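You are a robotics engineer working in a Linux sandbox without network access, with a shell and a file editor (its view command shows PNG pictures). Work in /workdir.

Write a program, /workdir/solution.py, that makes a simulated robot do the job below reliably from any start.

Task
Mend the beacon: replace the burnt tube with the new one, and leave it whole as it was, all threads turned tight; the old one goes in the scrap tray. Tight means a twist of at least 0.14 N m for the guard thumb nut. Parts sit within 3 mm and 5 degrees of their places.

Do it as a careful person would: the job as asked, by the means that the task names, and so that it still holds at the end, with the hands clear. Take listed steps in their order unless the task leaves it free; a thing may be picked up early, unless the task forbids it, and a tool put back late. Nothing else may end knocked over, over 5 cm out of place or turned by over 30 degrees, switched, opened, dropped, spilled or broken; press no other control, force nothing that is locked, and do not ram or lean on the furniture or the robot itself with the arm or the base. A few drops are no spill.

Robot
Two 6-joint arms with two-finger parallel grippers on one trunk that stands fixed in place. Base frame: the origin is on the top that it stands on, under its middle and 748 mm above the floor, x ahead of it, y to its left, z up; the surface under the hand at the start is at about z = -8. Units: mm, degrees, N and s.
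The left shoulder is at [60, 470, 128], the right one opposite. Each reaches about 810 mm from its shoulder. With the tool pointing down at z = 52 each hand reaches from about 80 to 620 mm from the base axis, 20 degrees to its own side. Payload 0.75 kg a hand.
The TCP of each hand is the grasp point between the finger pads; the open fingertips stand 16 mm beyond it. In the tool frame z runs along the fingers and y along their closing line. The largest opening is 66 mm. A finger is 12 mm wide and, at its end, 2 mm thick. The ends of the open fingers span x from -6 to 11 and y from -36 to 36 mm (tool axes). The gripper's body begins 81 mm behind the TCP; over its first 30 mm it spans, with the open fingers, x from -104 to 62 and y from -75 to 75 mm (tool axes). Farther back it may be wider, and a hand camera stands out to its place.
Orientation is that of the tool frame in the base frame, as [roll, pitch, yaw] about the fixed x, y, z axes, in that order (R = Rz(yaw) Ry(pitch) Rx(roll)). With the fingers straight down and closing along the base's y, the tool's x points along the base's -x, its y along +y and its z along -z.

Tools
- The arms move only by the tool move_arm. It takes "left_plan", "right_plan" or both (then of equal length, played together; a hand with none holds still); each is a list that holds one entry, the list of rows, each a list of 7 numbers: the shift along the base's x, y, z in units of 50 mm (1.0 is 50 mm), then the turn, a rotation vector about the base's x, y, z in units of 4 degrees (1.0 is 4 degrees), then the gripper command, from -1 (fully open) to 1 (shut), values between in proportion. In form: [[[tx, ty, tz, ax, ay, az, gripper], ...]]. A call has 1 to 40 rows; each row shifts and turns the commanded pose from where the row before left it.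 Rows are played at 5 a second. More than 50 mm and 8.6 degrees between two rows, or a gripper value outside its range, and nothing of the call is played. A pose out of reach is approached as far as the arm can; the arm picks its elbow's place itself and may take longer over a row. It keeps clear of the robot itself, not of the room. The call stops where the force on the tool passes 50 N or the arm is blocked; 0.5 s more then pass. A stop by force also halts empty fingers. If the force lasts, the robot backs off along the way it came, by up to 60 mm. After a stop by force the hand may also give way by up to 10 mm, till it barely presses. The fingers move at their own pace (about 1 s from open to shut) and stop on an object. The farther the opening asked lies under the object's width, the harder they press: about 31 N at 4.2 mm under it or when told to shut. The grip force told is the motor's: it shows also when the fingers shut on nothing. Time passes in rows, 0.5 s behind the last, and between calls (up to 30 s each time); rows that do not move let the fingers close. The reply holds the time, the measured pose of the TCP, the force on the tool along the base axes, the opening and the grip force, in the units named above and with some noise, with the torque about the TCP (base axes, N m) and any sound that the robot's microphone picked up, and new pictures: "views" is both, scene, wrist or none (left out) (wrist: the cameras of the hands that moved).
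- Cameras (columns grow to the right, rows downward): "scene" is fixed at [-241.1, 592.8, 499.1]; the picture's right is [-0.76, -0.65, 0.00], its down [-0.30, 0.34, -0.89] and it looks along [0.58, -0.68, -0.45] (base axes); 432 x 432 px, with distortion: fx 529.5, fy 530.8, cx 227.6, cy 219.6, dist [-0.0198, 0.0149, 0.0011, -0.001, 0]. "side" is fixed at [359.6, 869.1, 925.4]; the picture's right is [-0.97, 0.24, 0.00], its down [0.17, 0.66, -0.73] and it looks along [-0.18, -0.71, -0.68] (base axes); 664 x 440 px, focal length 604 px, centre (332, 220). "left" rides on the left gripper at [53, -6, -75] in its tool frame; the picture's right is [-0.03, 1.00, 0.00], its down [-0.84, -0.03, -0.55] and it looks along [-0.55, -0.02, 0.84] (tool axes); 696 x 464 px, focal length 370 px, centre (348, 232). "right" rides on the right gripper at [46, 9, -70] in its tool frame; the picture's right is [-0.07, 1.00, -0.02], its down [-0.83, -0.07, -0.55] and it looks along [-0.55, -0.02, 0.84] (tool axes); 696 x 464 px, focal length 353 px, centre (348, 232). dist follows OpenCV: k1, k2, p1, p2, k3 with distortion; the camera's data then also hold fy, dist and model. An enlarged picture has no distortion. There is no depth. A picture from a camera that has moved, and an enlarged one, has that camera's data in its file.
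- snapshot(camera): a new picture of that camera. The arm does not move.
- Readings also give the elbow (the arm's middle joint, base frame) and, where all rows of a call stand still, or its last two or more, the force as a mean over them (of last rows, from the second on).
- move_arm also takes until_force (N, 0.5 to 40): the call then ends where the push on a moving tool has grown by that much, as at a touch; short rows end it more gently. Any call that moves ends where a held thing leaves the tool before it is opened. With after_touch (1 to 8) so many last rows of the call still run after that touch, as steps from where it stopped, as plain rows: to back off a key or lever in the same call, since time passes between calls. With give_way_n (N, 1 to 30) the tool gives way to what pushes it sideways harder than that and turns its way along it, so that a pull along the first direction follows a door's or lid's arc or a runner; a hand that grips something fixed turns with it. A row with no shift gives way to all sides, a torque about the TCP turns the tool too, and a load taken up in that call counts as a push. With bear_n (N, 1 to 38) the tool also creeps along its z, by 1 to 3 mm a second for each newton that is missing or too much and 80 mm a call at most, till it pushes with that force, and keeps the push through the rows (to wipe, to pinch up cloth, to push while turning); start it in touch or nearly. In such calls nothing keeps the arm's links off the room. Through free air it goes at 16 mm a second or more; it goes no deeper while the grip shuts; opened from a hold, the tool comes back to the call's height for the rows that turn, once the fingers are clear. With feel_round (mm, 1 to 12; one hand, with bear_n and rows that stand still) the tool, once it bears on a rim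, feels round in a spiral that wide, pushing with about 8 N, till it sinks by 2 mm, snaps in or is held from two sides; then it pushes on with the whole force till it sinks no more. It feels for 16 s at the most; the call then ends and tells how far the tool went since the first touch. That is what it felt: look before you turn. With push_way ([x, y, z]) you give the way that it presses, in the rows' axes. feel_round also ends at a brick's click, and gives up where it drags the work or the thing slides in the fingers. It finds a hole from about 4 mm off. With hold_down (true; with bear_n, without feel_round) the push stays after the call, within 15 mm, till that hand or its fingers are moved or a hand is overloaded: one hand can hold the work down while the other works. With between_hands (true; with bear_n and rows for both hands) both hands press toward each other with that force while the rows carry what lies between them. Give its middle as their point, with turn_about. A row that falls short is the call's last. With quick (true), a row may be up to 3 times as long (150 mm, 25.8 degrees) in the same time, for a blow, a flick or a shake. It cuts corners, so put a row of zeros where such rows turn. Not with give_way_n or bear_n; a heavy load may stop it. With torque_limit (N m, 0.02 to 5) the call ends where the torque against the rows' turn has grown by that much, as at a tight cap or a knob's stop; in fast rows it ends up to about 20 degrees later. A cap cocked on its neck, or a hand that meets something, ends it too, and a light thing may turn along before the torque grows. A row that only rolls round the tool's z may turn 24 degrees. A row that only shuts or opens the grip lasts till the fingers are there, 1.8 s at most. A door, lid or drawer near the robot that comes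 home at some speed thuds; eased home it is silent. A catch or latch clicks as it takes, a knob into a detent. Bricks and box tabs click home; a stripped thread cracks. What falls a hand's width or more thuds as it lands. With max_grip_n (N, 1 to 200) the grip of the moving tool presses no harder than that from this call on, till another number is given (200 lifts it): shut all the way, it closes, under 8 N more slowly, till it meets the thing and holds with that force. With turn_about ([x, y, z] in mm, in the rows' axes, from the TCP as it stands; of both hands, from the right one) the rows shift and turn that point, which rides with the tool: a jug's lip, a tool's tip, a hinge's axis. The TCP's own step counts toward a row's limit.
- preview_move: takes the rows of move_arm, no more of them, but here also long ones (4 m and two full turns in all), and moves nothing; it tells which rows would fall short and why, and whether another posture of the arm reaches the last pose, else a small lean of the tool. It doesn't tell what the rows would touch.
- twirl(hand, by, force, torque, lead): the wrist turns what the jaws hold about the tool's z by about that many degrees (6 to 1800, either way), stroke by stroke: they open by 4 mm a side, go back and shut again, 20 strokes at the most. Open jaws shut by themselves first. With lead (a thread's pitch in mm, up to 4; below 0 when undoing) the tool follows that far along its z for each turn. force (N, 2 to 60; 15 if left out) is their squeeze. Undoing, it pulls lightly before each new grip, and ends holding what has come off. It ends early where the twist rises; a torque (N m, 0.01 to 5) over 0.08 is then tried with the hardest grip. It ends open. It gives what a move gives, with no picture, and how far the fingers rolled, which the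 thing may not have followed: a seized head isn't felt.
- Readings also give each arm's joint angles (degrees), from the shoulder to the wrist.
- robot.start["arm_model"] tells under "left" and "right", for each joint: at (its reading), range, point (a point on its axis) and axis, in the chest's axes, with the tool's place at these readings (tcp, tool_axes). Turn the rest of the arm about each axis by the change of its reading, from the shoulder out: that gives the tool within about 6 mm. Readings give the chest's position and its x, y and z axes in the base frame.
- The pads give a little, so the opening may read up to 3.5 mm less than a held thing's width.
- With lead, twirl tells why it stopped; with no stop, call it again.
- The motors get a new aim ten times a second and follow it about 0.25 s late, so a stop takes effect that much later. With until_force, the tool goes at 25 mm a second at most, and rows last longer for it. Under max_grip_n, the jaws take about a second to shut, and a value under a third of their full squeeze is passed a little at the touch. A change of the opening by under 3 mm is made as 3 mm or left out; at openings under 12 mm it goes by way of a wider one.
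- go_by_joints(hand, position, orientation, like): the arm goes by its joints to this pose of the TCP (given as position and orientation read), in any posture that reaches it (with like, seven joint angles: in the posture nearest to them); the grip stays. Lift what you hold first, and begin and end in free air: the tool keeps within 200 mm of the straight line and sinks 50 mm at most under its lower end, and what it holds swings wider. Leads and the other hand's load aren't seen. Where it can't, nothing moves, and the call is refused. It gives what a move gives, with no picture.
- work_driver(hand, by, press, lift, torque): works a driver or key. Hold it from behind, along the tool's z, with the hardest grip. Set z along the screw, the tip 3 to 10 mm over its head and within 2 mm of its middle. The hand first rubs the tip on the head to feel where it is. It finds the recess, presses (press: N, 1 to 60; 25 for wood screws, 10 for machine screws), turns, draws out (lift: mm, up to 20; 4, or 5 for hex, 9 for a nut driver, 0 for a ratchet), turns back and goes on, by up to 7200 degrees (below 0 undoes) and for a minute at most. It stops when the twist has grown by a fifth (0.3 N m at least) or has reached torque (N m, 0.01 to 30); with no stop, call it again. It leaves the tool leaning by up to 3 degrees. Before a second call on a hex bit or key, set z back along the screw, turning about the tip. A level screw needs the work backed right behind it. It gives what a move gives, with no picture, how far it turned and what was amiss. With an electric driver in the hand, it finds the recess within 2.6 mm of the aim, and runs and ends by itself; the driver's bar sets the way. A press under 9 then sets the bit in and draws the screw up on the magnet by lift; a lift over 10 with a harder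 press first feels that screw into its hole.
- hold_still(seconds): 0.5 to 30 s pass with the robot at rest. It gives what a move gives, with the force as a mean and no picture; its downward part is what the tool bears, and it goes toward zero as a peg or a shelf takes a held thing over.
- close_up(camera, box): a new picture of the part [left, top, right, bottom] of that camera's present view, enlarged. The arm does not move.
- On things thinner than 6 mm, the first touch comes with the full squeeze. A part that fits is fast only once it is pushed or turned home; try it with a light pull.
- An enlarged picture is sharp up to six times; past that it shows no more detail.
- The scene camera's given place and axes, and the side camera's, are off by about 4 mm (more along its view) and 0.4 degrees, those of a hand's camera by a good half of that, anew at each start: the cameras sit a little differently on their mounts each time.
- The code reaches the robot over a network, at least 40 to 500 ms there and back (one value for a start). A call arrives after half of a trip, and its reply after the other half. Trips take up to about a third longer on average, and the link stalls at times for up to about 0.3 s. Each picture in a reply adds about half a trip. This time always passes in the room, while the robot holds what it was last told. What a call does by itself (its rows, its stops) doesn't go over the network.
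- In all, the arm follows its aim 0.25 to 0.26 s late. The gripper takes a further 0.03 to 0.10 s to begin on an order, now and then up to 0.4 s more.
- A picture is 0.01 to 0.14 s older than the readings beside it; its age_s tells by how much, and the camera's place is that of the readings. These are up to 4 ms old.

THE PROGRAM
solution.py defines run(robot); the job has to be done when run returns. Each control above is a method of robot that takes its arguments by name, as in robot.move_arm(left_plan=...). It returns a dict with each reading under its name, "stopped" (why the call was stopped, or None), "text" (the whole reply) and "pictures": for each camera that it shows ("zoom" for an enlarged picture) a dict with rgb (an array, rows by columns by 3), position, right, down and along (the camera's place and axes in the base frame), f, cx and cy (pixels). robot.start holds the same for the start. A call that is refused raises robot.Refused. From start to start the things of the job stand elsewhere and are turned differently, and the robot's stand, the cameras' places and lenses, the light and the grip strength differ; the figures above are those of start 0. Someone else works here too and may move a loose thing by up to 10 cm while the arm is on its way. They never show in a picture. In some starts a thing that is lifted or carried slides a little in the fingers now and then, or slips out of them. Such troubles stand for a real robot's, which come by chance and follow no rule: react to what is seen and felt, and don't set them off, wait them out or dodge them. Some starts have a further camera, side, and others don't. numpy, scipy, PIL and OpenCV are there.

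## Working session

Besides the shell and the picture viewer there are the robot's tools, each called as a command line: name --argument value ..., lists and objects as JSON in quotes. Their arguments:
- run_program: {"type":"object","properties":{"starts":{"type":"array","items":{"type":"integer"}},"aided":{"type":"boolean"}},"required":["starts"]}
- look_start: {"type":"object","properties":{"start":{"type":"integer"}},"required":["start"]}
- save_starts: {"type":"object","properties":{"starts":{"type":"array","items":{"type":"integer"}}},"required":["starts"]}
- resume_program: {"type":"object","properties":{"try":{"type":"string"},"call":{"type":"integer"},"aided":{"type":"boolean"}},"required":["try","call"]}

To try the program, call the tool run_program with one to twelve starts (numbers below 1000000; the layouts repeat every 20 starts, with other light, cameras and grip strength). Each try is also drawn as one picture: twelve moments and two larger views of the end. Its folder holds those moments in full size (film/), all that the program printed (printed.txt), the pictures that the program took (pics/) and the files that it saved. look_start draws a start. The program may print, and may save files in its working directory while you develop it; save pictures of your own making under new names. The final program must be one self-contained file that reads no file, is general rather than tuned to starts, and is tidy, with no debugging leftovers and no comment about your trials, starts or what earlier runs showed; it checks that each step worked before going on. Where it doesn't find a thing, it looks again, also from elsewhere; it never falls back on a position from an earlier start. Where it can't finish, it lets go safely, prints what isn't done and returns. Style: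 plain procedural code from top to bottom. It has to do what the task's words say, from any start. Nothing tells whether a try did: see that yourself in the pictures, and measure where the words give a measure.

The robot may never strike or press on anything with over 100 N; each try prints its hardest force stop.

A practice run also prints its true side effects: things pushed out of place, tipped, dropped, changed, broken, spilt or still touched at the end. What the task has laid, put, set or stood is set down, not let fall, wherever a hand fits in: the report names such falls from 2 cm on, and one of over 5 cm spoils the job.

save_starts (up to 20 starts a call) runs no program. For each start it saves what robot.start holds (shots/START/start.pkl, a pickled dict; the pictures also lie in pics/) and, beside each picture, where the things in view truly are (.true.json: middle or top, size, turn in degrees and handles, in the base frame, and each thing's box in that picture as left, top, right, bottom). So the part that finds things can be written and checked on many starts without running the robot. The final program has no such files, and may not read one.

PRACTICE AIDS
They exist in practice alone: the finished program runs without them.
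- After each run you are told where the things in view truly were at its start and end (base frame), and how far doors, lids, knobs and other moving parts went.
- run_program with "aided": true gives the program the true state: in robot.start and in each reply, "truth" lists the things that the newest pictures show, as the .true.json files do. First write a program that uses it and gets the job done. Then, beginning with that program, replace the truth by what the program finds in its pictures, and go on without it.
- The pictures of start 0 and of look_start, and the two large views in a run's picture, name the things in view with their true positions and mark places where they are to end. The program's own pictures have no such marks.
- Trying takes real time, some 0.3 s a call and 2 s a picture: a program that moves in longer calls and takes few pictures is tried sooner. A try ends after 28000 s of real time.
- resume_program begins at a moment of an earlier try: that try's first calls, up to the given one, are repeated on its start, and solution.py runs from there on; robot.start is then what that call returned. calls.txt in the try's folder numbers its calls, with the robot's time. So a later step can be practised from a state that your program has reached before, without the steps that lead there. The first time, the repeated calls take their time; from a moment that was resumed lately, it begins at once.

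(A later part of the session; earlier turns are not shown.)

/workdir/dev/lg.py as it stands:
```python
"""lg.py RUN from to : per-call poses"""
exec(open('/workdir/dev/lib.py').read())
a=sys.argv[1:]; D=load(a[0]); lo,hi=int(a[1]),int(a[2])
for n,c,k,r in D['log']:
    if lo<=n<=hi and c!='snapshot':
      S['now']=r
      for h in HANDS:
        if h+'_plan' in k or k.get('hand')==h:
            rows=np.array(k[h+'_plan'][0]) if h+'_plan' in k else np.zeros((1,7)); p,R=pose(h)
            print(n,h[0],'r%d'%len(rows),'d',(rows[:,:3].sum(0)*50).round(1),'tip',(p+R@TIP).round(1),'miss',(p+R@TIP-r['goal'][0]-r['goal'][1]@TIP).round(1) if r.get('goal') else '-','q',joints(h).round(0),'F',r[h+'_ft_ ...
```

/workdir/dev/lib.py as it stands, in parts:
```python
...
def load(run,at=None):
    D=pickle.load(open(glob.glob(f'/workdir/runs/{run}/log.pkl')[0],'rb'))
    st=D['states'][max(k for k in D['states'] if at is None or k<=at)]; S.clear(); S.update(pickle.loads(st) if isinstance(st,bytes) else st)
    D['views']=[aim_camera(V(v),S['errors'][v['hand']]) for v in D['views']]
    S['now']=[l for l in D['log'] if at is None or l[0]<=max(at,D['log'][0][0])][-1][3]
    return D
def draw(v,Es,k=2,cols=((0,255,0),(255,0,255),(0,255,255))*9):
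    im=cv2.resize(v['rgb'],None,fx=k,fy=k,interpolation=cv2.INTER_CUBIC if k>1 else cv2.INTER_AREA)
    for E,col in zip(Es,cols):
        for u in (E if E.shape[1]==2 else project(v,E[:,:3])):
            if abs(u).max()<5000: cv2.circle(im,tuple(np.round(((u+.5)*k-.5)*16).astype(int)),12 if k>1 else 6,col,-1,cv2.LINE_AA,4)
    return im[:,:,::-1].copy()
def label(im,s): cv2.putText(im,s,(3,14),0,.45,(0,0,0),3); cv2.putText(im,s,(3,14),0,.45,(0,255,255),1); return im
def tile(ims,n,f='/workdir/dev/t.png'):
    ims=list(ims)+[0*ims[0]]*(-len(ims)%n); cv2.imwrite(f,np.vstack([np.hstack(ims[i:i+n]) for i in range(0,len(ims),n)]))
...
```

```bash
cd /workdir && cat > dev/mv.py <<'E'
"""mv.py RUN:n,n,n ... : chosen views with their best fit -> dev/t.png"""
import os
exec(open('/workdir/dev/lib.py').read())
ims=[];K=float(os.environ.get('K',.55))
for a in sys.argv[1:]:
    r,ns=a.split(':'); D=load(r)
    for n in map(int,ns.split(',')):
        v=min(D['views'],key=lambda v:abs(v['n']-n)); fs=sorted([f for f in D['fits'] if f['view']==v['id']],key=lambda f:-f['match'])[:1]
        ims.append(label(draw(v,[f['px'] for f in fs],K),'%s %d %s '%(r[9:],v['n'],v['hand'][0])+' '.join('%s:%.2f'%(f['kind'],f['match']) for f in fs)))
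tile(ims,int(os.environ.get('N',4)))
E
python dev/mv.py 045_start45:362,364,366,368 045_start54:418,436,451,455 045_start46:424,426,479,483 045_start43:460,464,481,484 045_start48:575,579 045_start47:440,490; python dev/lg.py 045_start43 464 476 | cut -c1-170; python dev/lg.py 045_start54 418 448 | cut -c1-170
```

```text
464 r r30 d [-248.2  284.8  -89.6] tip [ 81.6 -44.2 221.6] miss [1.  0.6 1.7] q [  97.   11.   81.  -19.   70. -132.] F [2.1, -5.4, -1.6] T -0.09 w 66.0 0.0  
465 r r6 d [   1.    -3.  -147.3] tip [ 80.4 -43.5  80.6] miss [-0.3  1.3  1.3] q [  97.   18.  100.  -24.   45. -121.] F [-0.3, 0.3, 2.4] T 0.01 w 66.0 0.1  
467 r r1 d [-7.5 -4.   8.6] tip [ 76.9 -48.2  80.1] miss [-0.2 -1.  -0.5] q [  97.   18.  101.  -24.   46. -121.] F [-0.1, 6.4, -1.2] T 0.07 w 66.0 0.0  
468 r r2 d [  0.2   1.1 -20.6] tip [ 77.5 -47.1  69.1] miss [0.4 0.2 1. ] q [  97.   19.  102.  -26.   44. -119.] F [0.0, 0.8, 2.4] T 0.0 w 66.0 0.1  
469 r r1 d [  0.6  -0.3 -12.1] tip [ 76.2 -47.4  64.2] miss [-1.  -0.2  7.2] q [  98.   19.  102.  -25.   43. -119.] F [0.3, -0.7, 1.1] T -0.05 w 66.0 0.1  
470 r r2 d [  1.2  -1.7 -18.3] tip [ 76.1 -47.4  63.4] miss [-1.  -0.2 11.2] q [  97.   19.  102.  -25.   43. -119.] F [-0.1, 0.8, 2.2] T -0.01 w 66.0 0.0  
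471 r r2 d [  0.6  -1.8 -18.3] tip [ 76.1 -47.5  63.3] miss [-1.  -0.3 11.9] q [  97.   20.  102.  -25.   43. -119.] F [-0.3, 0.1, 2.4] T 0.0 w 66.0 0.0  
472 r r1 d [  0.9  -1.5 -11.2] tip [ 76.1 -47.5  63.3] miss [-1.  -0.3  5. ] q [  97.   20.  102.  -25.   43. -119.] F [0.1, 0.2, 2.5] T 0.0 w 66.0 0.1  
473 r r1 d [  0.9  -1.5 -11.2] tip [ 76.1 -47.5  63.3] miss [-1.  -0.3  5. ] q [  97.   20.  102.  -25.   43. -119.] F [0.0, -0.1, 3.0] T 0.0 w 66.0 0.1  
474 r r1 d [0. 0. 0.] tip [ 76.1 -47.5  63.3] miss - q [  97.   20.  102.  -25.   43. -119.] F [0.3, 0.7, 3.1] T 0.0 w 66.0 0.0  
475 r r2 d [0. 0. 0.] tip [ 76.1 -47.5  63.3] miss - q [  97.   20.  102.  -25.   43. -119.] F [-0.5, 0.3, 2.2] T 0.01 w 66.0 0.1  
476 r r3 d [ 0.   1.4 18.3] tip [ 76.6 -50.6  68.1] miss [ 0.5 -3.1 -7.3] q [  97.   19.  102.  -25.   45. -120.] F [0.1, 0.6, -3.7] T -0.03 w 66.0 0.1  
419 l r1 d [ 3.   0.4 -0.5] tip [517.5 103.8  47.8] miss [-1.1  0.8 -1.8] q [-27.  52.  53. -34.  63. -68.] F [-3.4, 2.2, 0.5] T -0.05 w 37.1 0.0  
420 l r1 d [  1.4  -1.1 -11.8] tip [521.6 102.3  38.9] miss [ 3.  -0.7  3.2] q [-27.  53.  53. -34.  62. -67.] F [0.0, -0.3, 2.2] T -0.02 w 37.1 0.0  
421 l r1 d [ -2.5   0.6 -12.1] tip [519.2 103.5  29.1] miss [0.6 0.5 2.2] q [-27.  54.  54. -35.  61. -66.] F [0.9, -0.4, 2.7] T 0.05 w 36.9 0.0  
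422 l r1 d [ -2.9  -3.9 -12.1] tip [521.2 102.   25.1] miss [ 2.5 -1.1  8. ] q [-27.  54.  55. -36.  59. -65.] F [-0.1, 1.6, 9.3] T -0.06 w 36.9 0.1  
423 l r1 d [ -2.6   0.5 -10. ] tip [521.7 100.2  24.8] miss [ 3.1 -2.8  9.8] q [-27.  54.  55. -36.  59. -65.] F [3.1, 0.5, 16.3] T -0.11 w 36.7 0.0  
424 l r1 d [-3.   1.4 -2.5] tip [521.5 100.6  24.4] miss [ 2.9 -2.4  9.4] q [-27.  54.  55. -37.  59. -65.] F [0.3, 0.2, 15.7] T 0.08 w 36.2 0.0  
425 l r2 d [ 3.6 -2.1 14.5] tip [521.  103.3  24. ] miss [2.4 0.3 4.6] q [-27.  54.  55. -36.  60. -65.] F [2.6, -0.1, 7.9] T -0.11 w 36.7 0.1  
426 l r1 d [-2.4 -1.3 -4.4] tip [520.9 103.2  24. ] miss [2.3 0.1 5. ] q [-27.  54.  55. -36.  59. -65.] F [-0.4, 2.9, 11.3] T 0.0 w 36.6 0.1  
427 l r3 d [ 9.2  2.5 18.1] tip [520.8 102.4  24.5] miss - q [-27.  54.  55. -37.  59. -65.] F [2.3, -1.1, 3.7] T -0.02 w 36.7 0.0  
428 l r2 d [0. 0. 0.] tip [520.8 102.4  24.5] miss - q [-27.  54.  55. -37.  59. -65.] F [1.3, 0.0, 2.2] T -0.02 w 36.7 0.1  
429 l r3 d [ 0.8 -1.2 21.5] tip [519.7 103.5  30. ] miss [-1.1  1.1 -6.5] q [-27.  54.  55. -36.  61. -66.] F [1.9, -1.4, -2.6] T -0.03 w 37.1 0.0  
430 l r4 d [-6.2 -1.8 84.3] tip [520.2 102.3 113.4] miss [-0.6 -0.1 -0.3] q [-27.  49.  47. -34.  71. -72.] F [0.5, 0.4, -3.4] T -0.01 w 37.1 0.1  
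431 l r2 d [0. 0. 0.] tip [520.3 102.2 114.7] miss - q [-27.  49.  46. -34.  71. -72.] F [0.3, 1.0, -2.6] T 0.06 w 66.0 0.1  
432 l r13 d [-97.   19.   28.3] tip [431.5 129.2 155. ] miss [-0.1 -1.7  1. ] q [-41.  30.  66.  -4.  68.  -2.] F [7.2, -5.4, 1.1] T 0.08 w 66.0 0.1  
434 l r2 d [0. 0. 0.] tip [430.8 130.9 154.4] miss - q [-41.  30.  66.  -3.  69.  -2.] F [1.2, -0.6, -1.3] T 0.04 w 37.1 0.0  
435 l r19 d [ 87.7 -10.8 -68.2] tip [503.1 106.3  90.5] miss [-0.5  1.3 -1.1] q [-24.  65.  25. -44.  95. -85.] F [-12.8, 4.4, -0.7] T 0.0 w 37.1 0.1  
436 l r3 d [  0.5  -1.2 -40. ] tip [502.4 104.5  55. ] miss [-1.2 -0.5 -0. ] q [-24.  66.  31. -44.  89. -81.] F [1.6, -1.2, 1.9] T 0.02 w 37.1 0.0  
438 l r1 d [4.1 0.8 2.1] tip [504.9 106.5  54. ] miss [-0.2  1.8 -0.9] q [-23.  66.  30. -44.  90. -82.] F [-11.5, 4.9, 1.1] T -0.01 w 37.1 0.0  
439 l r2 d [ -4.   -5.4 -14.8] tip [505.4 105.1  42.6] miss [0.3 0.4 0.6] q [-23.  67.  32. -44.  88. -80.] F [-1.5, 1.1, 2.0] T 0.01 w 37.1 0.0  
440 l r1 d [  0.8  -0.6 -12.2] tip [506.4 102.7  33.2] miss [ 1.3 -2.   2.7] q [-23.  68.  32. -45.  87. -79.] F [3.3, 0.2, 4.5] T 0.0 w 36.7 0.1  
441 l r1 d [ -1.    1.9 -12.3] tip [505.3 105.7  19.7] miss [ 0.2  1.  -1.5] q [-23.  68.  33. -44.  86. -79.] F [1.4, -0.8, 3.3] T -0.03 w 37.1 0.0  
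442 l r1 d [-0.1 -1.3 -4.8] tip [505.3 105.1  12.7] miss [ 0.2  0.4 -2. ] q [-23.  69.  34. -44.  85. -78.] F [1.9, 0.3, 1.4] T 0.03 w 37.1 0.0  
443 l r1 d [ 0.2 -0.5 -5.1] tip [505.3 104.7   8.2] miss [0.2 0.  0.5] q [-23.  69.  34. -44.  85. -78.] F [0.7, 0.2, 2.8] T 0.02 w 37.1 0.2  
444 l r1 d [-0.   0.6 -2.1] tip [504.8 105.4   5.4] miss [-0.3  0.7 -1.3] q [-23.  69.  34. -44.  85. -77.] F [-1.3, 1.1, 1.6] T 0.0 w 37.1 0.1  
445 l r2 d [0. 0. 0.] tip [504.6 105.4   4.3] miss - q [-23.  69.  34. -44.  85. -77.] F [-2.8, 2.5, 1.9] T 0.12 w 21.9 22.5  
446 l r3 d [ 1.5 -0.8 41. ] tip [503.5 105.1  24. ] miss [-1.1 -0.3 -5.3] q [-24.  68.  33. -44.  87. -79.] F [0.8, 0.4, -4.0] T -0.04 w 21.8 21.5  
448 l r5 d [-25.3  10.2 131.1] tip [486.8 114.2 167.8] miss [-16.7   9.1 -10.4] q [-23.  60.  22. -45. 102. -92.] F [-5.1, 3.1, -1.2] T 0.05 w 0.0 14.0 stopped in row 5 (
```

View /workdir/dev/t.png

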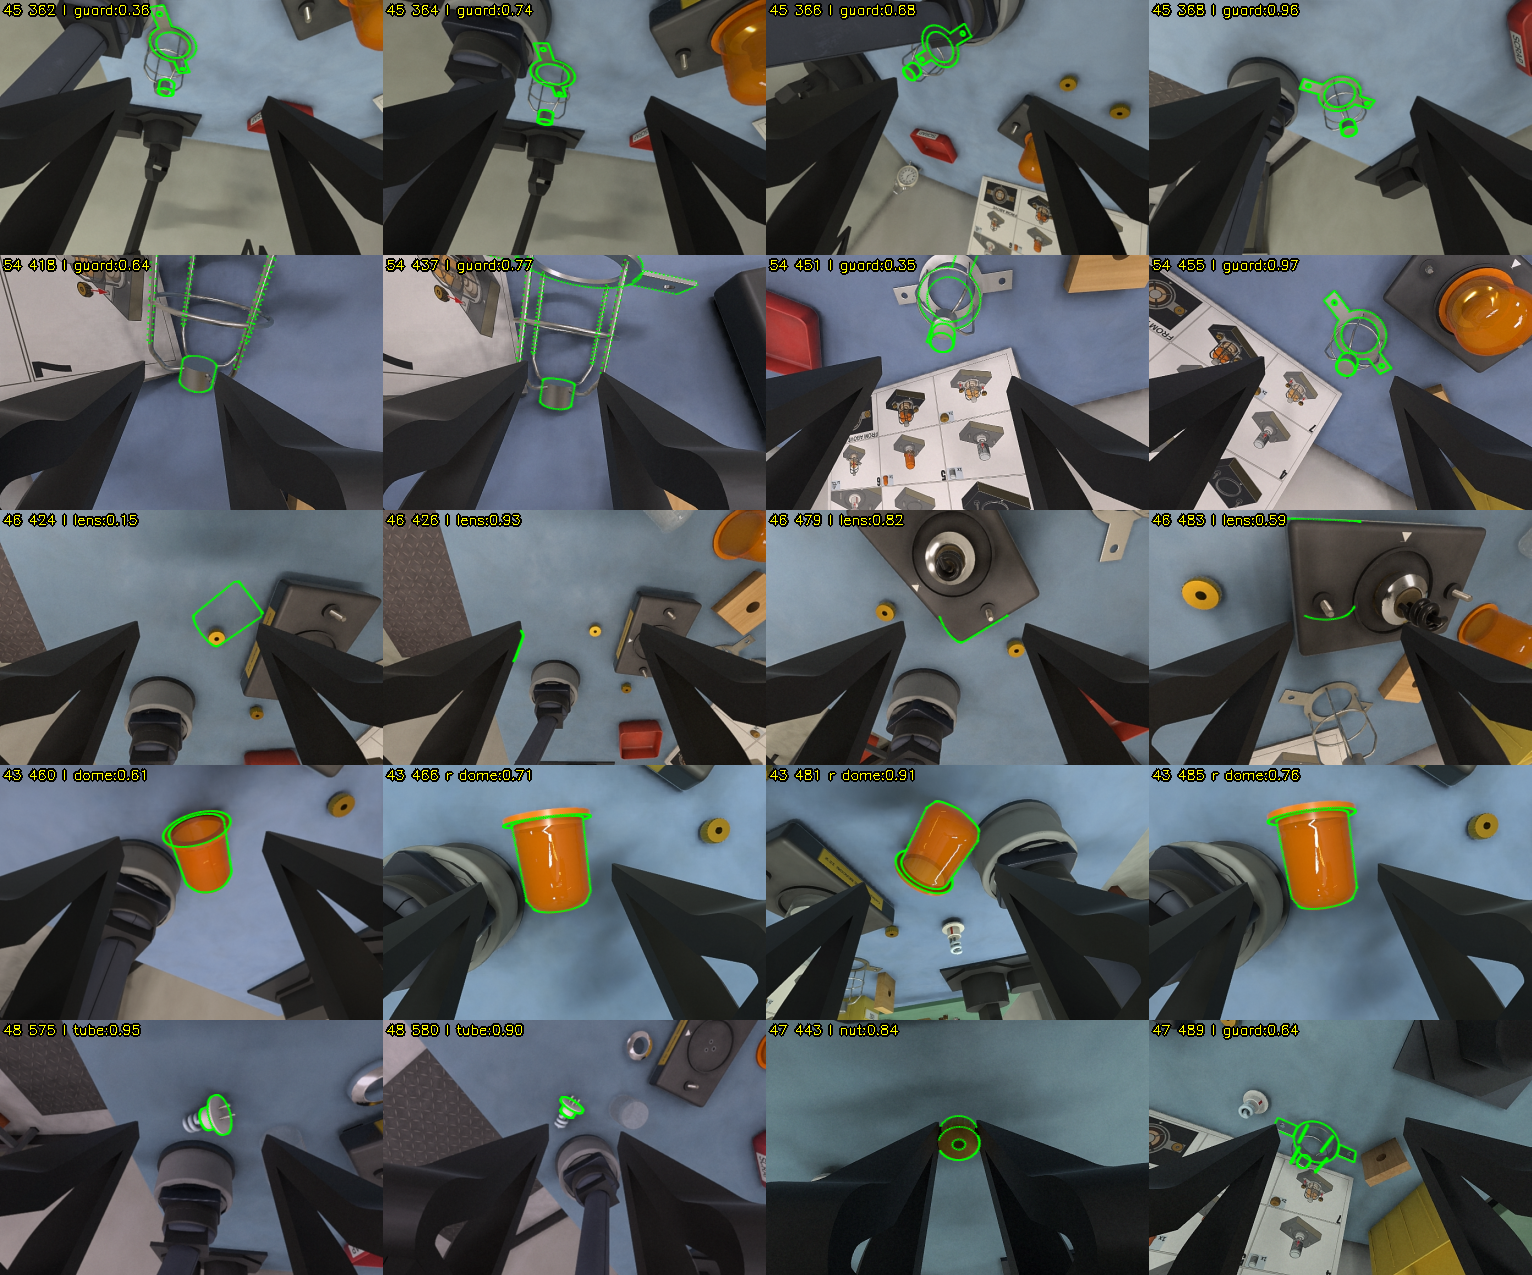

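```bash
cd /workdir && wc -l src/* && cat src/p1* src/p2*
```

```text
  323 src/p1_arm.py
  139 src/p2_shapes.py
  222 src/p3_vision.py
  233 src/p4_table.py
  621 src/p5_parts.py
  210 src/p6_nuts.py
  217 src/p7_tube.py
   66 src/p8_run.py
 2031 total
"""Mend the beacon: take it apart, change the tube and put it together again.

Lengths are in mm, angles in degrees. A pose is a point p and a rotation R.
Things are measured by fitting their outlines to the hand cameras' pictures.
"""
import cv2
import numpy as np
from scipy import ndimage
from scipy.spatial import ConvexHull
from scipy.spatial.transform import Rotation

S = {}  # what is known: readings, calibration, where the things are
HANDS = ("left", "right")
UP = np.array([0.0, 0.0, 1.0])


class Slipped(Exception):
    """A part is not between the fingers any more."""


# ---------------------------------------------------------------- geometry

def norm(v):
    return np.linalg.norm(v, axis=-1)


def unit(v):
    return v / np.maximum(1e-9, norm(v))[..., None]


def turn(vector):
    return cv2.Rodrigues(np.radians(np.array(vector, float)))[0]


def turn_vector(R):
    return Rotation.from_matrix(R).as_rotvec(degrees=True)


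def yawed(angle):
    return turn(UP * angle)


def heading(v):
    return np.degrees(np.arctan2(v[1], v[0]))


def tilt(R):
    return np.degrees(np.arccos(np.clip(R[2, 2], -1, 1)))


def wrap(angle):
    return (angle + 180) % 360 - 180


def leaning(angle, towards):
    """The turn that tips an upright thing's top towards a heading."""
    return turn(yawed(towards)[:, 1] * angle)


def down(yaw, lean=0):
    """Fingers down, the camera towards yaw, the hand leaning to the camera's side."""
    return yawed(yaw) @ turn([0, lean, 0]) @ np.diag([1.0, -1.0, -1.0])


# -------------------------------------------------------------------- arms

SHOULDER = {"left": np.array([60.0, 470, 128]), "right": np.array([60.0, -470, 128])}
UPPER_ARM, FOREARM, WRIST_TO_TCP = 305.9, 300.0, 199.75
JOINT_LOW = {"left": [-150, -20, 26, -130, 20, -167],
             "right": [-150, -3, 26, -130, 20, -167]}  # a wall stands behind the right arm
JOINT_HIGH = [150, 77, 158, 130, 120, 167]
PLAY = np.outer([-1, 1], [0.25, 0.55, 0.38, 0.12, 0.12, 0.25])  # leads that overcome friction
SAG = np.array([0, 2.2, 1.7, 1.7, 1.7, 0]) / 1000  # degrees per mm of lever
STIFFNESS = np.array([1.4, 3.9, 3.8, 0.87, 1.5, 0.45])  # N m per degree
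MOST_PUSH = 4.9  # a motor that aims farther beyond its joint counts as blocked
DROOP = np.array([0, 0, 0, 0.55, 0.2, 0])
TIP = np.array([3.3, 0, 16])  # midway between the fingertips, tool frame


def chain(hand, q):
    """The tool's pose at the joint angles q, with each joint's axis and pivot."""
    waist = yawed(q[0])
    upper = waist @ turn([0, q[1], 0])
    fore = upper @ turn([0, q[2], 0])
    rolled = fore @ yawed(q[3])
    R = rolled @ turn([0, q[4], 0]) @ yawed(q[5])
    elbow = SHOULDER[hand] + upper[:, 2] * UPPER_ARM
    wrist = elbow + fore[:, 2] * FOREARM
    axes = np.array([UP, waist[:, 1], waist[:, 1], fore[:, 2], rolled[:, 1], R[:, 2]])
    pivots = np.array([SHOULDER[hand], SHOULDER[hand], elbow, wrist, wrist, wrist])
    return wrist + R[:, 2] * WRIST_TO_TCP, R, axes, pivots


def solve(hand, p, R):
    """The joint angles that give a pose."""
    w = p - R[:, 2] * WRIST_TO_TCP - SHOULDER[hand]
    cosine = (w @ w - UPPER_ARM ** 2 - FOREARM ** 2) / (2 * UPPER_ARM * FOREARM)
    bend = np.arccos(np.clip(cosine, -1, 1))
    lift = heading([w[2], norm(w[:2])]) - heading(
        [UPPER_ARM + FOREARM * np.cos(bend), FOREARM * np.sin(bend)])
    M = (yawed(heading(w)) @ turn([0, lift + np.degrees(bend), 0])).T @ R
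    return np.array([heading(w), lift, np.degrees(bend), heading(M[:, 2]), tilt(M),
                     heading([-M[2, 0], M[2, 1]])])


def read_pose(hand):
    R = Rotation.from_euler("xyz", S["now"][hand + "_orientation"], degrees=True)
    return np.array(S["now"][hand + "_position"], float), R.as_matrix()


def droop(hand, q):
    """How far the hand's weight bends the wrist beyond what its motors read."""
    _, R, axes, _ = chain(hand, q)
    return DROOP * (axes[:, 1] * R[0, 2] - axes[:, 0] * R[1, 2])


def sag(hand, q):
    """How far the motors have to aim beyond q to bear the arm's weight."""
    p, _, axes, pivots = chain(hand, q)
    return SAG * np.cross(axes, p - pivots)[:, 2]


def corrected(hand, read, errors):
    """The true pose for a read one.

    errors: six joint offsets, the arm's shift, the camera's shift and its turn.
    """
    q = solve(hand, *read)
    p, R = chain(hand, q + errors[:6] + droop(hand, q))[:2]
    return p + errors[6:9], R


def pose(hand):
    return corrected(hand, read_pose(hand), S["errors"][hand])


def joints(hand):
    return solve(hand, *read_pose(hand))


def joints_for(hand, p, R):
    errors = S["errors"][hand]
    q = solve(hand, p - errors[6:9], R) - errors[:6]
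    return q - droop(hand, q)


def overreach(hand, p, R):
    """The vector by which a pose is too far from the shoulder."""
    wrist = p - R[:, 2] * WRIST_TO_TCP - SHOULDER[hand]
    return unit(wrist) * max(0, norm(wrist) - 597)


def strain(hand, p, R):
    """How far a pose lies outside the arm's easy reach; 0 inside it."""
    q = joints_for(hand, p, R)
    arm = np.linspace(SHOULDER[hand], p - R[:, 2] * WRIST_TO_TCP, 25)
    by_mast = max(0, 78 - norm(arm[:, :2] - [-10, 0]).min())
    return abs(q - np.clip(q, JOINT_LOW[hand], JOINT_HIGH)).sum() + norm(overreach(hand, p, R)) + by_mast


def opening(hand):
    return S["now"][hand + "_width"]


def call(control, **arguments):
    reply = getattr(S["robot"], control)(**arguments)
    S["now"] = {**S["now"], **reply}
    S["heard"] += str(reply.get("heard", ""))
    return reply


def row(hand, shift=(0, 0, 0), rotation=(0, 0, 0), width=None):
    width = S["width"][hand] if width is None else width
    return np.r_[np.divide(shift, 50), np.divide(rotation, 4), np.clip(1 - width / 33, -1, 1)].tolist()


def lead_of(hand):
    """How far each motor aims beyond what bears the arm's weight."""
    q = joints(hand)
    return wrap(solve(hand, *S["aim"][hand]) - q - sag(hand, q))


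def aim_with(hand, lead):
    q = joints(hand)
    return chain(hand, q + sag(hand, q) + lead)[:2]


def mend_aim(hand, lead):
    """With nothing in the way a motor leads by no more than its friction; the rest is an error of tracking."""
    bounds = S["play"][hand]
    drift = bounds.mean(0) - np.clip(bounds.mean(0), -0.25, 0.25)
    S["aim"][hand], S["play"][hand] = aim_with(hand, np.clip(lead, *bounds) - drift), bounds - drift


def play(hand, rows, **options):
    """Play rows and keep track of the motors' aim; tell why the rows were stopped, if they were."""
    for i in range(0, len(rows), 40):
        reply = call("move_arm", **{hand + "_plan": [rows[i:i + 40]]}, **options)
        p, R = S["aim"][hand]
        for played in np.array(rows[i:i + 40]):
            p, R = p + 50 * played[:3], turn(4 * played[3:6]) @ R
        stopped = reply["stopped"] or "out of reach" * ("out of reach" in reply["text"])
        S["aim"][hand] = p, R
        for arm in HANDS if reply["stopped"] else [hand] * bool(stopped):  # its motors now aim at where it is
            mend_aim(arm, S["play"][arm].mean(0))
        watch_hold(hand)
        if stopped:
            return stopped
    return ""


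def collided(stopped):
    return bool(stopped) and "left the tool" not in stopped and "out of reach" not in stopped


def grip(hand, width, force=200):
    S["width"][hand] = min(width, 66)
    play(hand, [row(hand)] * 2, max_grip_n=force)


def plan_rows(hand, goal, step, push=0):
    """Rows that lead straight to the joint angles goal, and the lead against friction at their end.

    push: how much farther the motors are to aim in order to bear on something.
    """
    start, bounds = joints(hand), S["play"][hand]
    first, last = chain(hand, start)[0], chain(hand, goal)[0]
    excess = lead_of(hand)
    pushed = excess - np.clip(excess, *bounds)
    span = max(norm(last - first), norm(chain(hand, goal + push)[0] - chain(hand, start + pushed)[0]))
    count = int(span / step) + 1
    while True:
        rows, (p, R), q, lead = [], S["aim"][hand], start, excess - pushed
        for share in np.arange(1, count + 1) / count:
            next_q = solve(hand, first + (last - first) * share, chain(hand, start + (goal - start) * share)[1])
            q, lead = next_q, np.clip(lead + 12 * (wrap(next_q - q) + push), *bounds)
            aim = chain(hand, q + sag(hand, q) + lead + pushed + (push - pushed) * share)
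            rows.append(row(hand, aim[0] - p, turn_vector(aim[1] @ R.T)))
            p, R = aim[:2]
        sizes = np.maximum(norm(np.array(rows)[:, :3]) / 0.98, norm(np.array(rows)[:, 3:6]) / 2.1)
        if sizes.max() < 1 or count > 200:
            return rows + [row(hand)] * int(sizes[-1] > 0.3), lead
        count = max(count + 1, int(count * np.median(sizes)))


def move(hand, p, R, step=30):
    """One straight move; how it falls short teaches the friction in each joint."""
    goal = joints_for(hand, p - overreach(hand, p, R), R)
    rows, lead = plan_rows(hand, goal, step)
    stopped = play(hand, rows)
    if not stopped:
        used = S["play"][hand] == lead
        learnt = S["play"][hand] + (used + 0.4 * used[::-1]) * wrap(goal - joints(hand))
        low, high = np.clip(learnt, PLAY - PLAY[1] - 0.5, PLAY + PLAY[1] + 0.5)
        S["play"][hand] = np.array([np.minimum(low, high - 0.05), np.maximum(high, low + 0.05)])
    return stopped


def working_point(hand):
    """The point of the tool frame that has to be exact: the fingertips or the foot of their load."""
    return S["held"][hand]["p"] if hand in S["held"] else TIP


def miss(hand, p, R):
    at, now_R = pose(hand)
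    return at - p + (now_R - R) @ working_point(hand)


def by_wrist(hand, p, R, most=2, way=UP):
    """The pose, tipped a little so that the wrist alone makes up for a small sideways miss."""
    (at, now_R), point, wrist = pose(hand), working_point(hand), -UP * WRIST_TO_TCP
    aside = at - p + (now_R - R) @ wrist
    aside -= way * (aside @ way)
    lever = R @ (wrist - point)
    tipped = turn(np.degrees(np.cross(lever, aside * (norm(aside) < most))) / (lever @ lever)) @ R
    return p + (R - tipped) @ point, tipped


def settle(hand, p, R, within=0.6, tries=6):
    """Move until the hand rests sideways within a tolerance of a pose."""
    for _ in range(tries):
        off = miss(hand, p, R)
        level = abs(off[2]) < max(1.5, 2.5 * within)
        if level and norm(off[:2]) < within and norm(turn_vector(R @ pose(hand)[1].T)) < 1.2:
            return
        move(hand, *by_wrist(hand, p + UP * off[2] * level, R))


def lower(hand, p, R, step=5, way=-UP):
    """Creep along a line to p. Tell how far short the hand stayed on meeting something."""
    short, stalls, free = -miss(hand, p, R) @ way, 0, S["play"][hand]
    while short > 0.6 and stalls < 2:
        stride = min(step, short)
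        stopped = move(hand, *by_wrist(hand, p - way * (short - stride), R, 5, way))
        left = -miss(hand, p, R) @ way
        stalls = 2 if collided(stopped) else stalls + 1 if short - left < 0.25 * stride else 0
        if short - left > 0.8 * stride:
            free = S["play"][hand]
        short = left
    S["play"][hand] = free
    return short


def press(hand, p, R, force, step=6):
    """Keep a pose against something while the fingertips bear on it with a force."""
    goal = joints_for(hand, p, R)
    at, now_R, axes, pivots = chain(hand, goal)
    push = np.cross(axes, at + now_R @ TIP - pivots) @ force / 1000 / STIFFNESS
    push /= max(1, abs(push).max() / MOST_PUSH)
    return play(hand, plan_rows(hand, goal, step, push)[0] + [row(hand)])


def ease(hand):
    """Take back the push that the motors have built up."""
    (p, R), (slack_p, slack_R) = S["aim"][hand], aim_with(hand, S["play"][hand].mean(0))
    shift, rotation = slack_p - p, turn_vector(slack_R @ R.T)
    count = int(norm(shift) / 10 + norm(rotation) / 5) + 1
    play(hand, [row(hand, shift / count, rotation / count)] * count)


def rise(hand, by, step=30):
    p, R = pose(hand)
    move(hand, p + UP * by, R, step)

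# ------------------------------------------------------------------ shapes
# A shape is a list of convex solids and a list of creases. An edge is a row:
# point, direction, shade (1: lighter inside, -1: darker inside, 0: either).

def outline(corners, step=1.5, shade=0):
    corners = np.array(corners, float)
    sides = np.roll(corners, -1, axis=0) - corners
    run = np.r_[0, np.cumsum(norm(sides))]
    at = np.arange(step / 2, run[-1], step)
    i = np.searchsorted(run, at) - 1
    along = unit(sides[i])
    return np.c_[corners[i] + along * (at - run[i])[:, None], along, np.full(len(at), shade)]


def hoop(r, z, x=0, count=36):
    a = np.linspace(0, 2 * np.pi, count, endpoint=False)
    return np.c_[x + r * np.cos(a), r * np.sin(a), np.full(count, z)]


def circle(r, z, x=0, shade=0):
    return outline(hoop(r, z, x, 90), np.clip(r / 10, 1.2, 3), shade)


def solid(points, shade=0, step=1.5, seen=True, opaque=True):
    points = np.array(points, float)
    planes = np.unique(ConvexHull(points).equations.round(3), axis=0)
    return dict(points=points, planes=planes, shade=shade, step=step, seen=seen, opaque=opaque)


def lathe(profile, x=0, **looks):
    return solid(np.vstack([hoop(r, z, x) for r, z in profile]), **looks)


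def box(xs, ys, zs):
    return np.array([[x, y, z] for x in xs for y in ys for z in zs], float)


def slab(x, y, r, profile):
    """A block with round corners, given by how far its side steps in at each height."""
    corners = box((r - x, x - r), (r - y, y - r), (0,))
    return solid([c + point for c in corners for inset, z in profile
                  for point in hoop(r - inset, z, count=16) if (point * c > -1).all()], step=2.5)


COVERS = ("ring", "lens", "dome", "guard")  # from the tube outwards
STUDS = (60, -60)
GUARD_RIM = circle(38.95, 2.4)
GUARD_TABS = outline([[71.7, 10.7, 2.4], [-71.7, 10.7, 2.4], [-71.7, -10.7, 2.4], [71.7, -10.7, 2.4]], 2)
ARROW = outline([[0, -39.6, 0], [-4.6, -45.9, 0], [4.6, -45.9, 0]], 1, 1)
SHAPES = {
    "base": ([slab(79.7, 50.6, 5.8, [(4.75, 0), (1.4, -1.4), (0, -4.75), (0.1, -26.2), (1, -28.3)])]
             + [lathe([(2.9, 4.9), (2.9, 20.4), (1.9, 21.7)], x, shade=1) for x in STUDS]
             + [lathe([(7.7, 0), (7.7, 4.9)], x, shade=-1) for x in STUDS],
             [circle(34.4, 3.85, shade=-1), ARROW]),
    "tube": ([lathe([(19.85, 0), (19.85, 3.1)]),
              lathe([(11.85, 3.1), (11.85, 18.2), (11.05, 19)]),
              lathe([(5, 19), (9.5, 26), (9.5, 47), (3, 50)], seen=False)],
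             [circle(11.45, 18.6)]),
    "ring": ([lathe([(19.6, 0), (20.15, 11.35), (12.25, 15)])], [circle(20.15, 11.35), circle(12.25, 15)]),
    "lens": ([lathe([(22.7, 0), (23.15, 5), (23.15, 56.5), (20.6, 60.15)])], []),
    "dome": ([lathe([(32.9, 4.6), (32.9, 4.7)]),
              lathe([(27.15, 4.7), (27.15, 62.6), (23.2, 70), (8, 74.5)])], []),
    "guard": ([lathe([(11.35, 76.4), (11.35, 91.4), (10.35, 92.4)]),
               lathe([(35, 3), (35, 70), (20, 80)], seen=False, opaque=False),
               lathe([(38.95, 0), (38.95, 2.4)], seen=False),
               solid(box((-71.7, 71.7), (-10.7, 10.7), (0, 2.4)), seen=False)],
              [GUARD_RIM[abs(GUARD_RIM[:, 1]) > 9.3], GUARD_TABS[abs(GUARD_TABS[:, 0]) > 38],
               circle(28.3, 2.4), circle(10.95, 92)] + [circle(3.4, 2.4, x) for x in STUDS]),
    "nut": ([lathe([(10.35, 2.5), (10.35, 13.3)], step=1)], [circle(10.35, 13.3), circle(3.2, 13.3)]),
    "tray": ([solid(box((-75, 75), (-59, 59), (0, 39)))], []),
}
FROM_THE_SIDE = {  # what shows of a part that lies
    "guard": ([*SHAPES["guard"][0][:2], lathe([(38.95, 0), (38.95, 2.4)], step=2.5, opaque=False)]
              + [solid(box((39 * x, 71.7 * x), (-10.7, 10.7), (0, 2.4)), step=2.5, opaque=False) for x in (1, -1)]
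              + [solid(np.vstack([hoop(1.2, z, count=12) + bar for z in (2.4, 62)]), step=3, opaque=False)
                 for bar in box((-24, 24), (-24, 24), (0,))], []),
    "nut": (SHAPES["nut"][0] + [lathe([(7, 0), (7, 3.5)], step=1)], []),
}
BLOCK = SHAPES["base"][0][0]
BASE_HEIGHT = 34
SEAT = {"tube": 0, "ring": 3.1, "lens": 0, "dome": 0, "guard": 5, "nut": 7.2}  # over the base's top
NOTHING = dict(p=np.zeros(3), R=np.eye(3), size=1, shape=([], []))
HAND_POINTS = np.vstack([  # the rail, the two camera brackets and the wrist
    box((-19, 0, 19), np.linspace(-76, 76, 11), (-75,)),
    box((42, 62), (-15, 0, 15), (-72, -95)),
    box((-104, -80, -55), (-25, 0, 25), (-100, -125, -150)),
    box((-32, 32), (-38, 0, 38), (-120, -160, -200, -235))])
CAMERA = np.array([50, 0, -73])  # about where a hand's camera is, tool frame


def finger_sections(width):
    """The corners of one finger at its tip, its middle and its root."""
    sections = (box((-1.7, 8.35), (0, 1.66), (16,)), box((-17.5, 17.7), (4.2, 21.3), (-30,)),
                box((-29, 29), (5, 28), (-40, -60)))
    return [corners + [0, width / 2 + 0.25, 0] for corners in sections]


def fingers(p, R, width):
    tip, middle, root = finger_sections(width)
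    solids = [solid(np.vstack([middle, end]) * [1, side, 1], shade=-1, seen=end is tip)
              for side in (1, -1) for end in (tip, root)]
    return dict(p=p, R=R, size=1, shape=(solids, []))


def thing(kind, p, R):
    shape = tilt(R) > 60 and FROM_THE_SIDE.get(kind) or SHAPES[kind]
    return dict(kind=kind, p=np.array(p, float), R=R, size=S["size"], shape=shape)


def to_world(t, points):
    return t["p"] + np.asarray(points) @ t["R"].T * t["size"]


def to_local(t, points):
    return (points - t["p"]) @ t["R"] / t["size"]


def along_with(t, other, p, R):
    """The pose that is to another thing as (p, R) is to t."""
    return to_world(other, to_local(t, p)), other["R"] @ t["R"].T @ R


def seated(kind, x=0):
    """A part in its place on the base."""
    return thing(kind, to_world(S["base"], [x, 0, SEAT[kind]]), S["base"]["R"])


def assembly(parts):
    """The shape of the base with parts, given as (kind, x), in their places."""
    solids, creases = map(list, SHAPES["base"])
    for kind, x in parts:
        at = np.array([x, 0, SEAT[kind]])
        for s in SHAPES[kind][0]:
            planes = np.c_[s["planes"][:, :3], s["planes"] @ np.r_[-at, 1]]
            solids.append(dict(s, points=s["points"] + at, planes=planes))
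        creases += [crease + np.r_[at, 0, 0, 0, 0] for crease in SHAPES[kind][1]]
    return solids, creases
```

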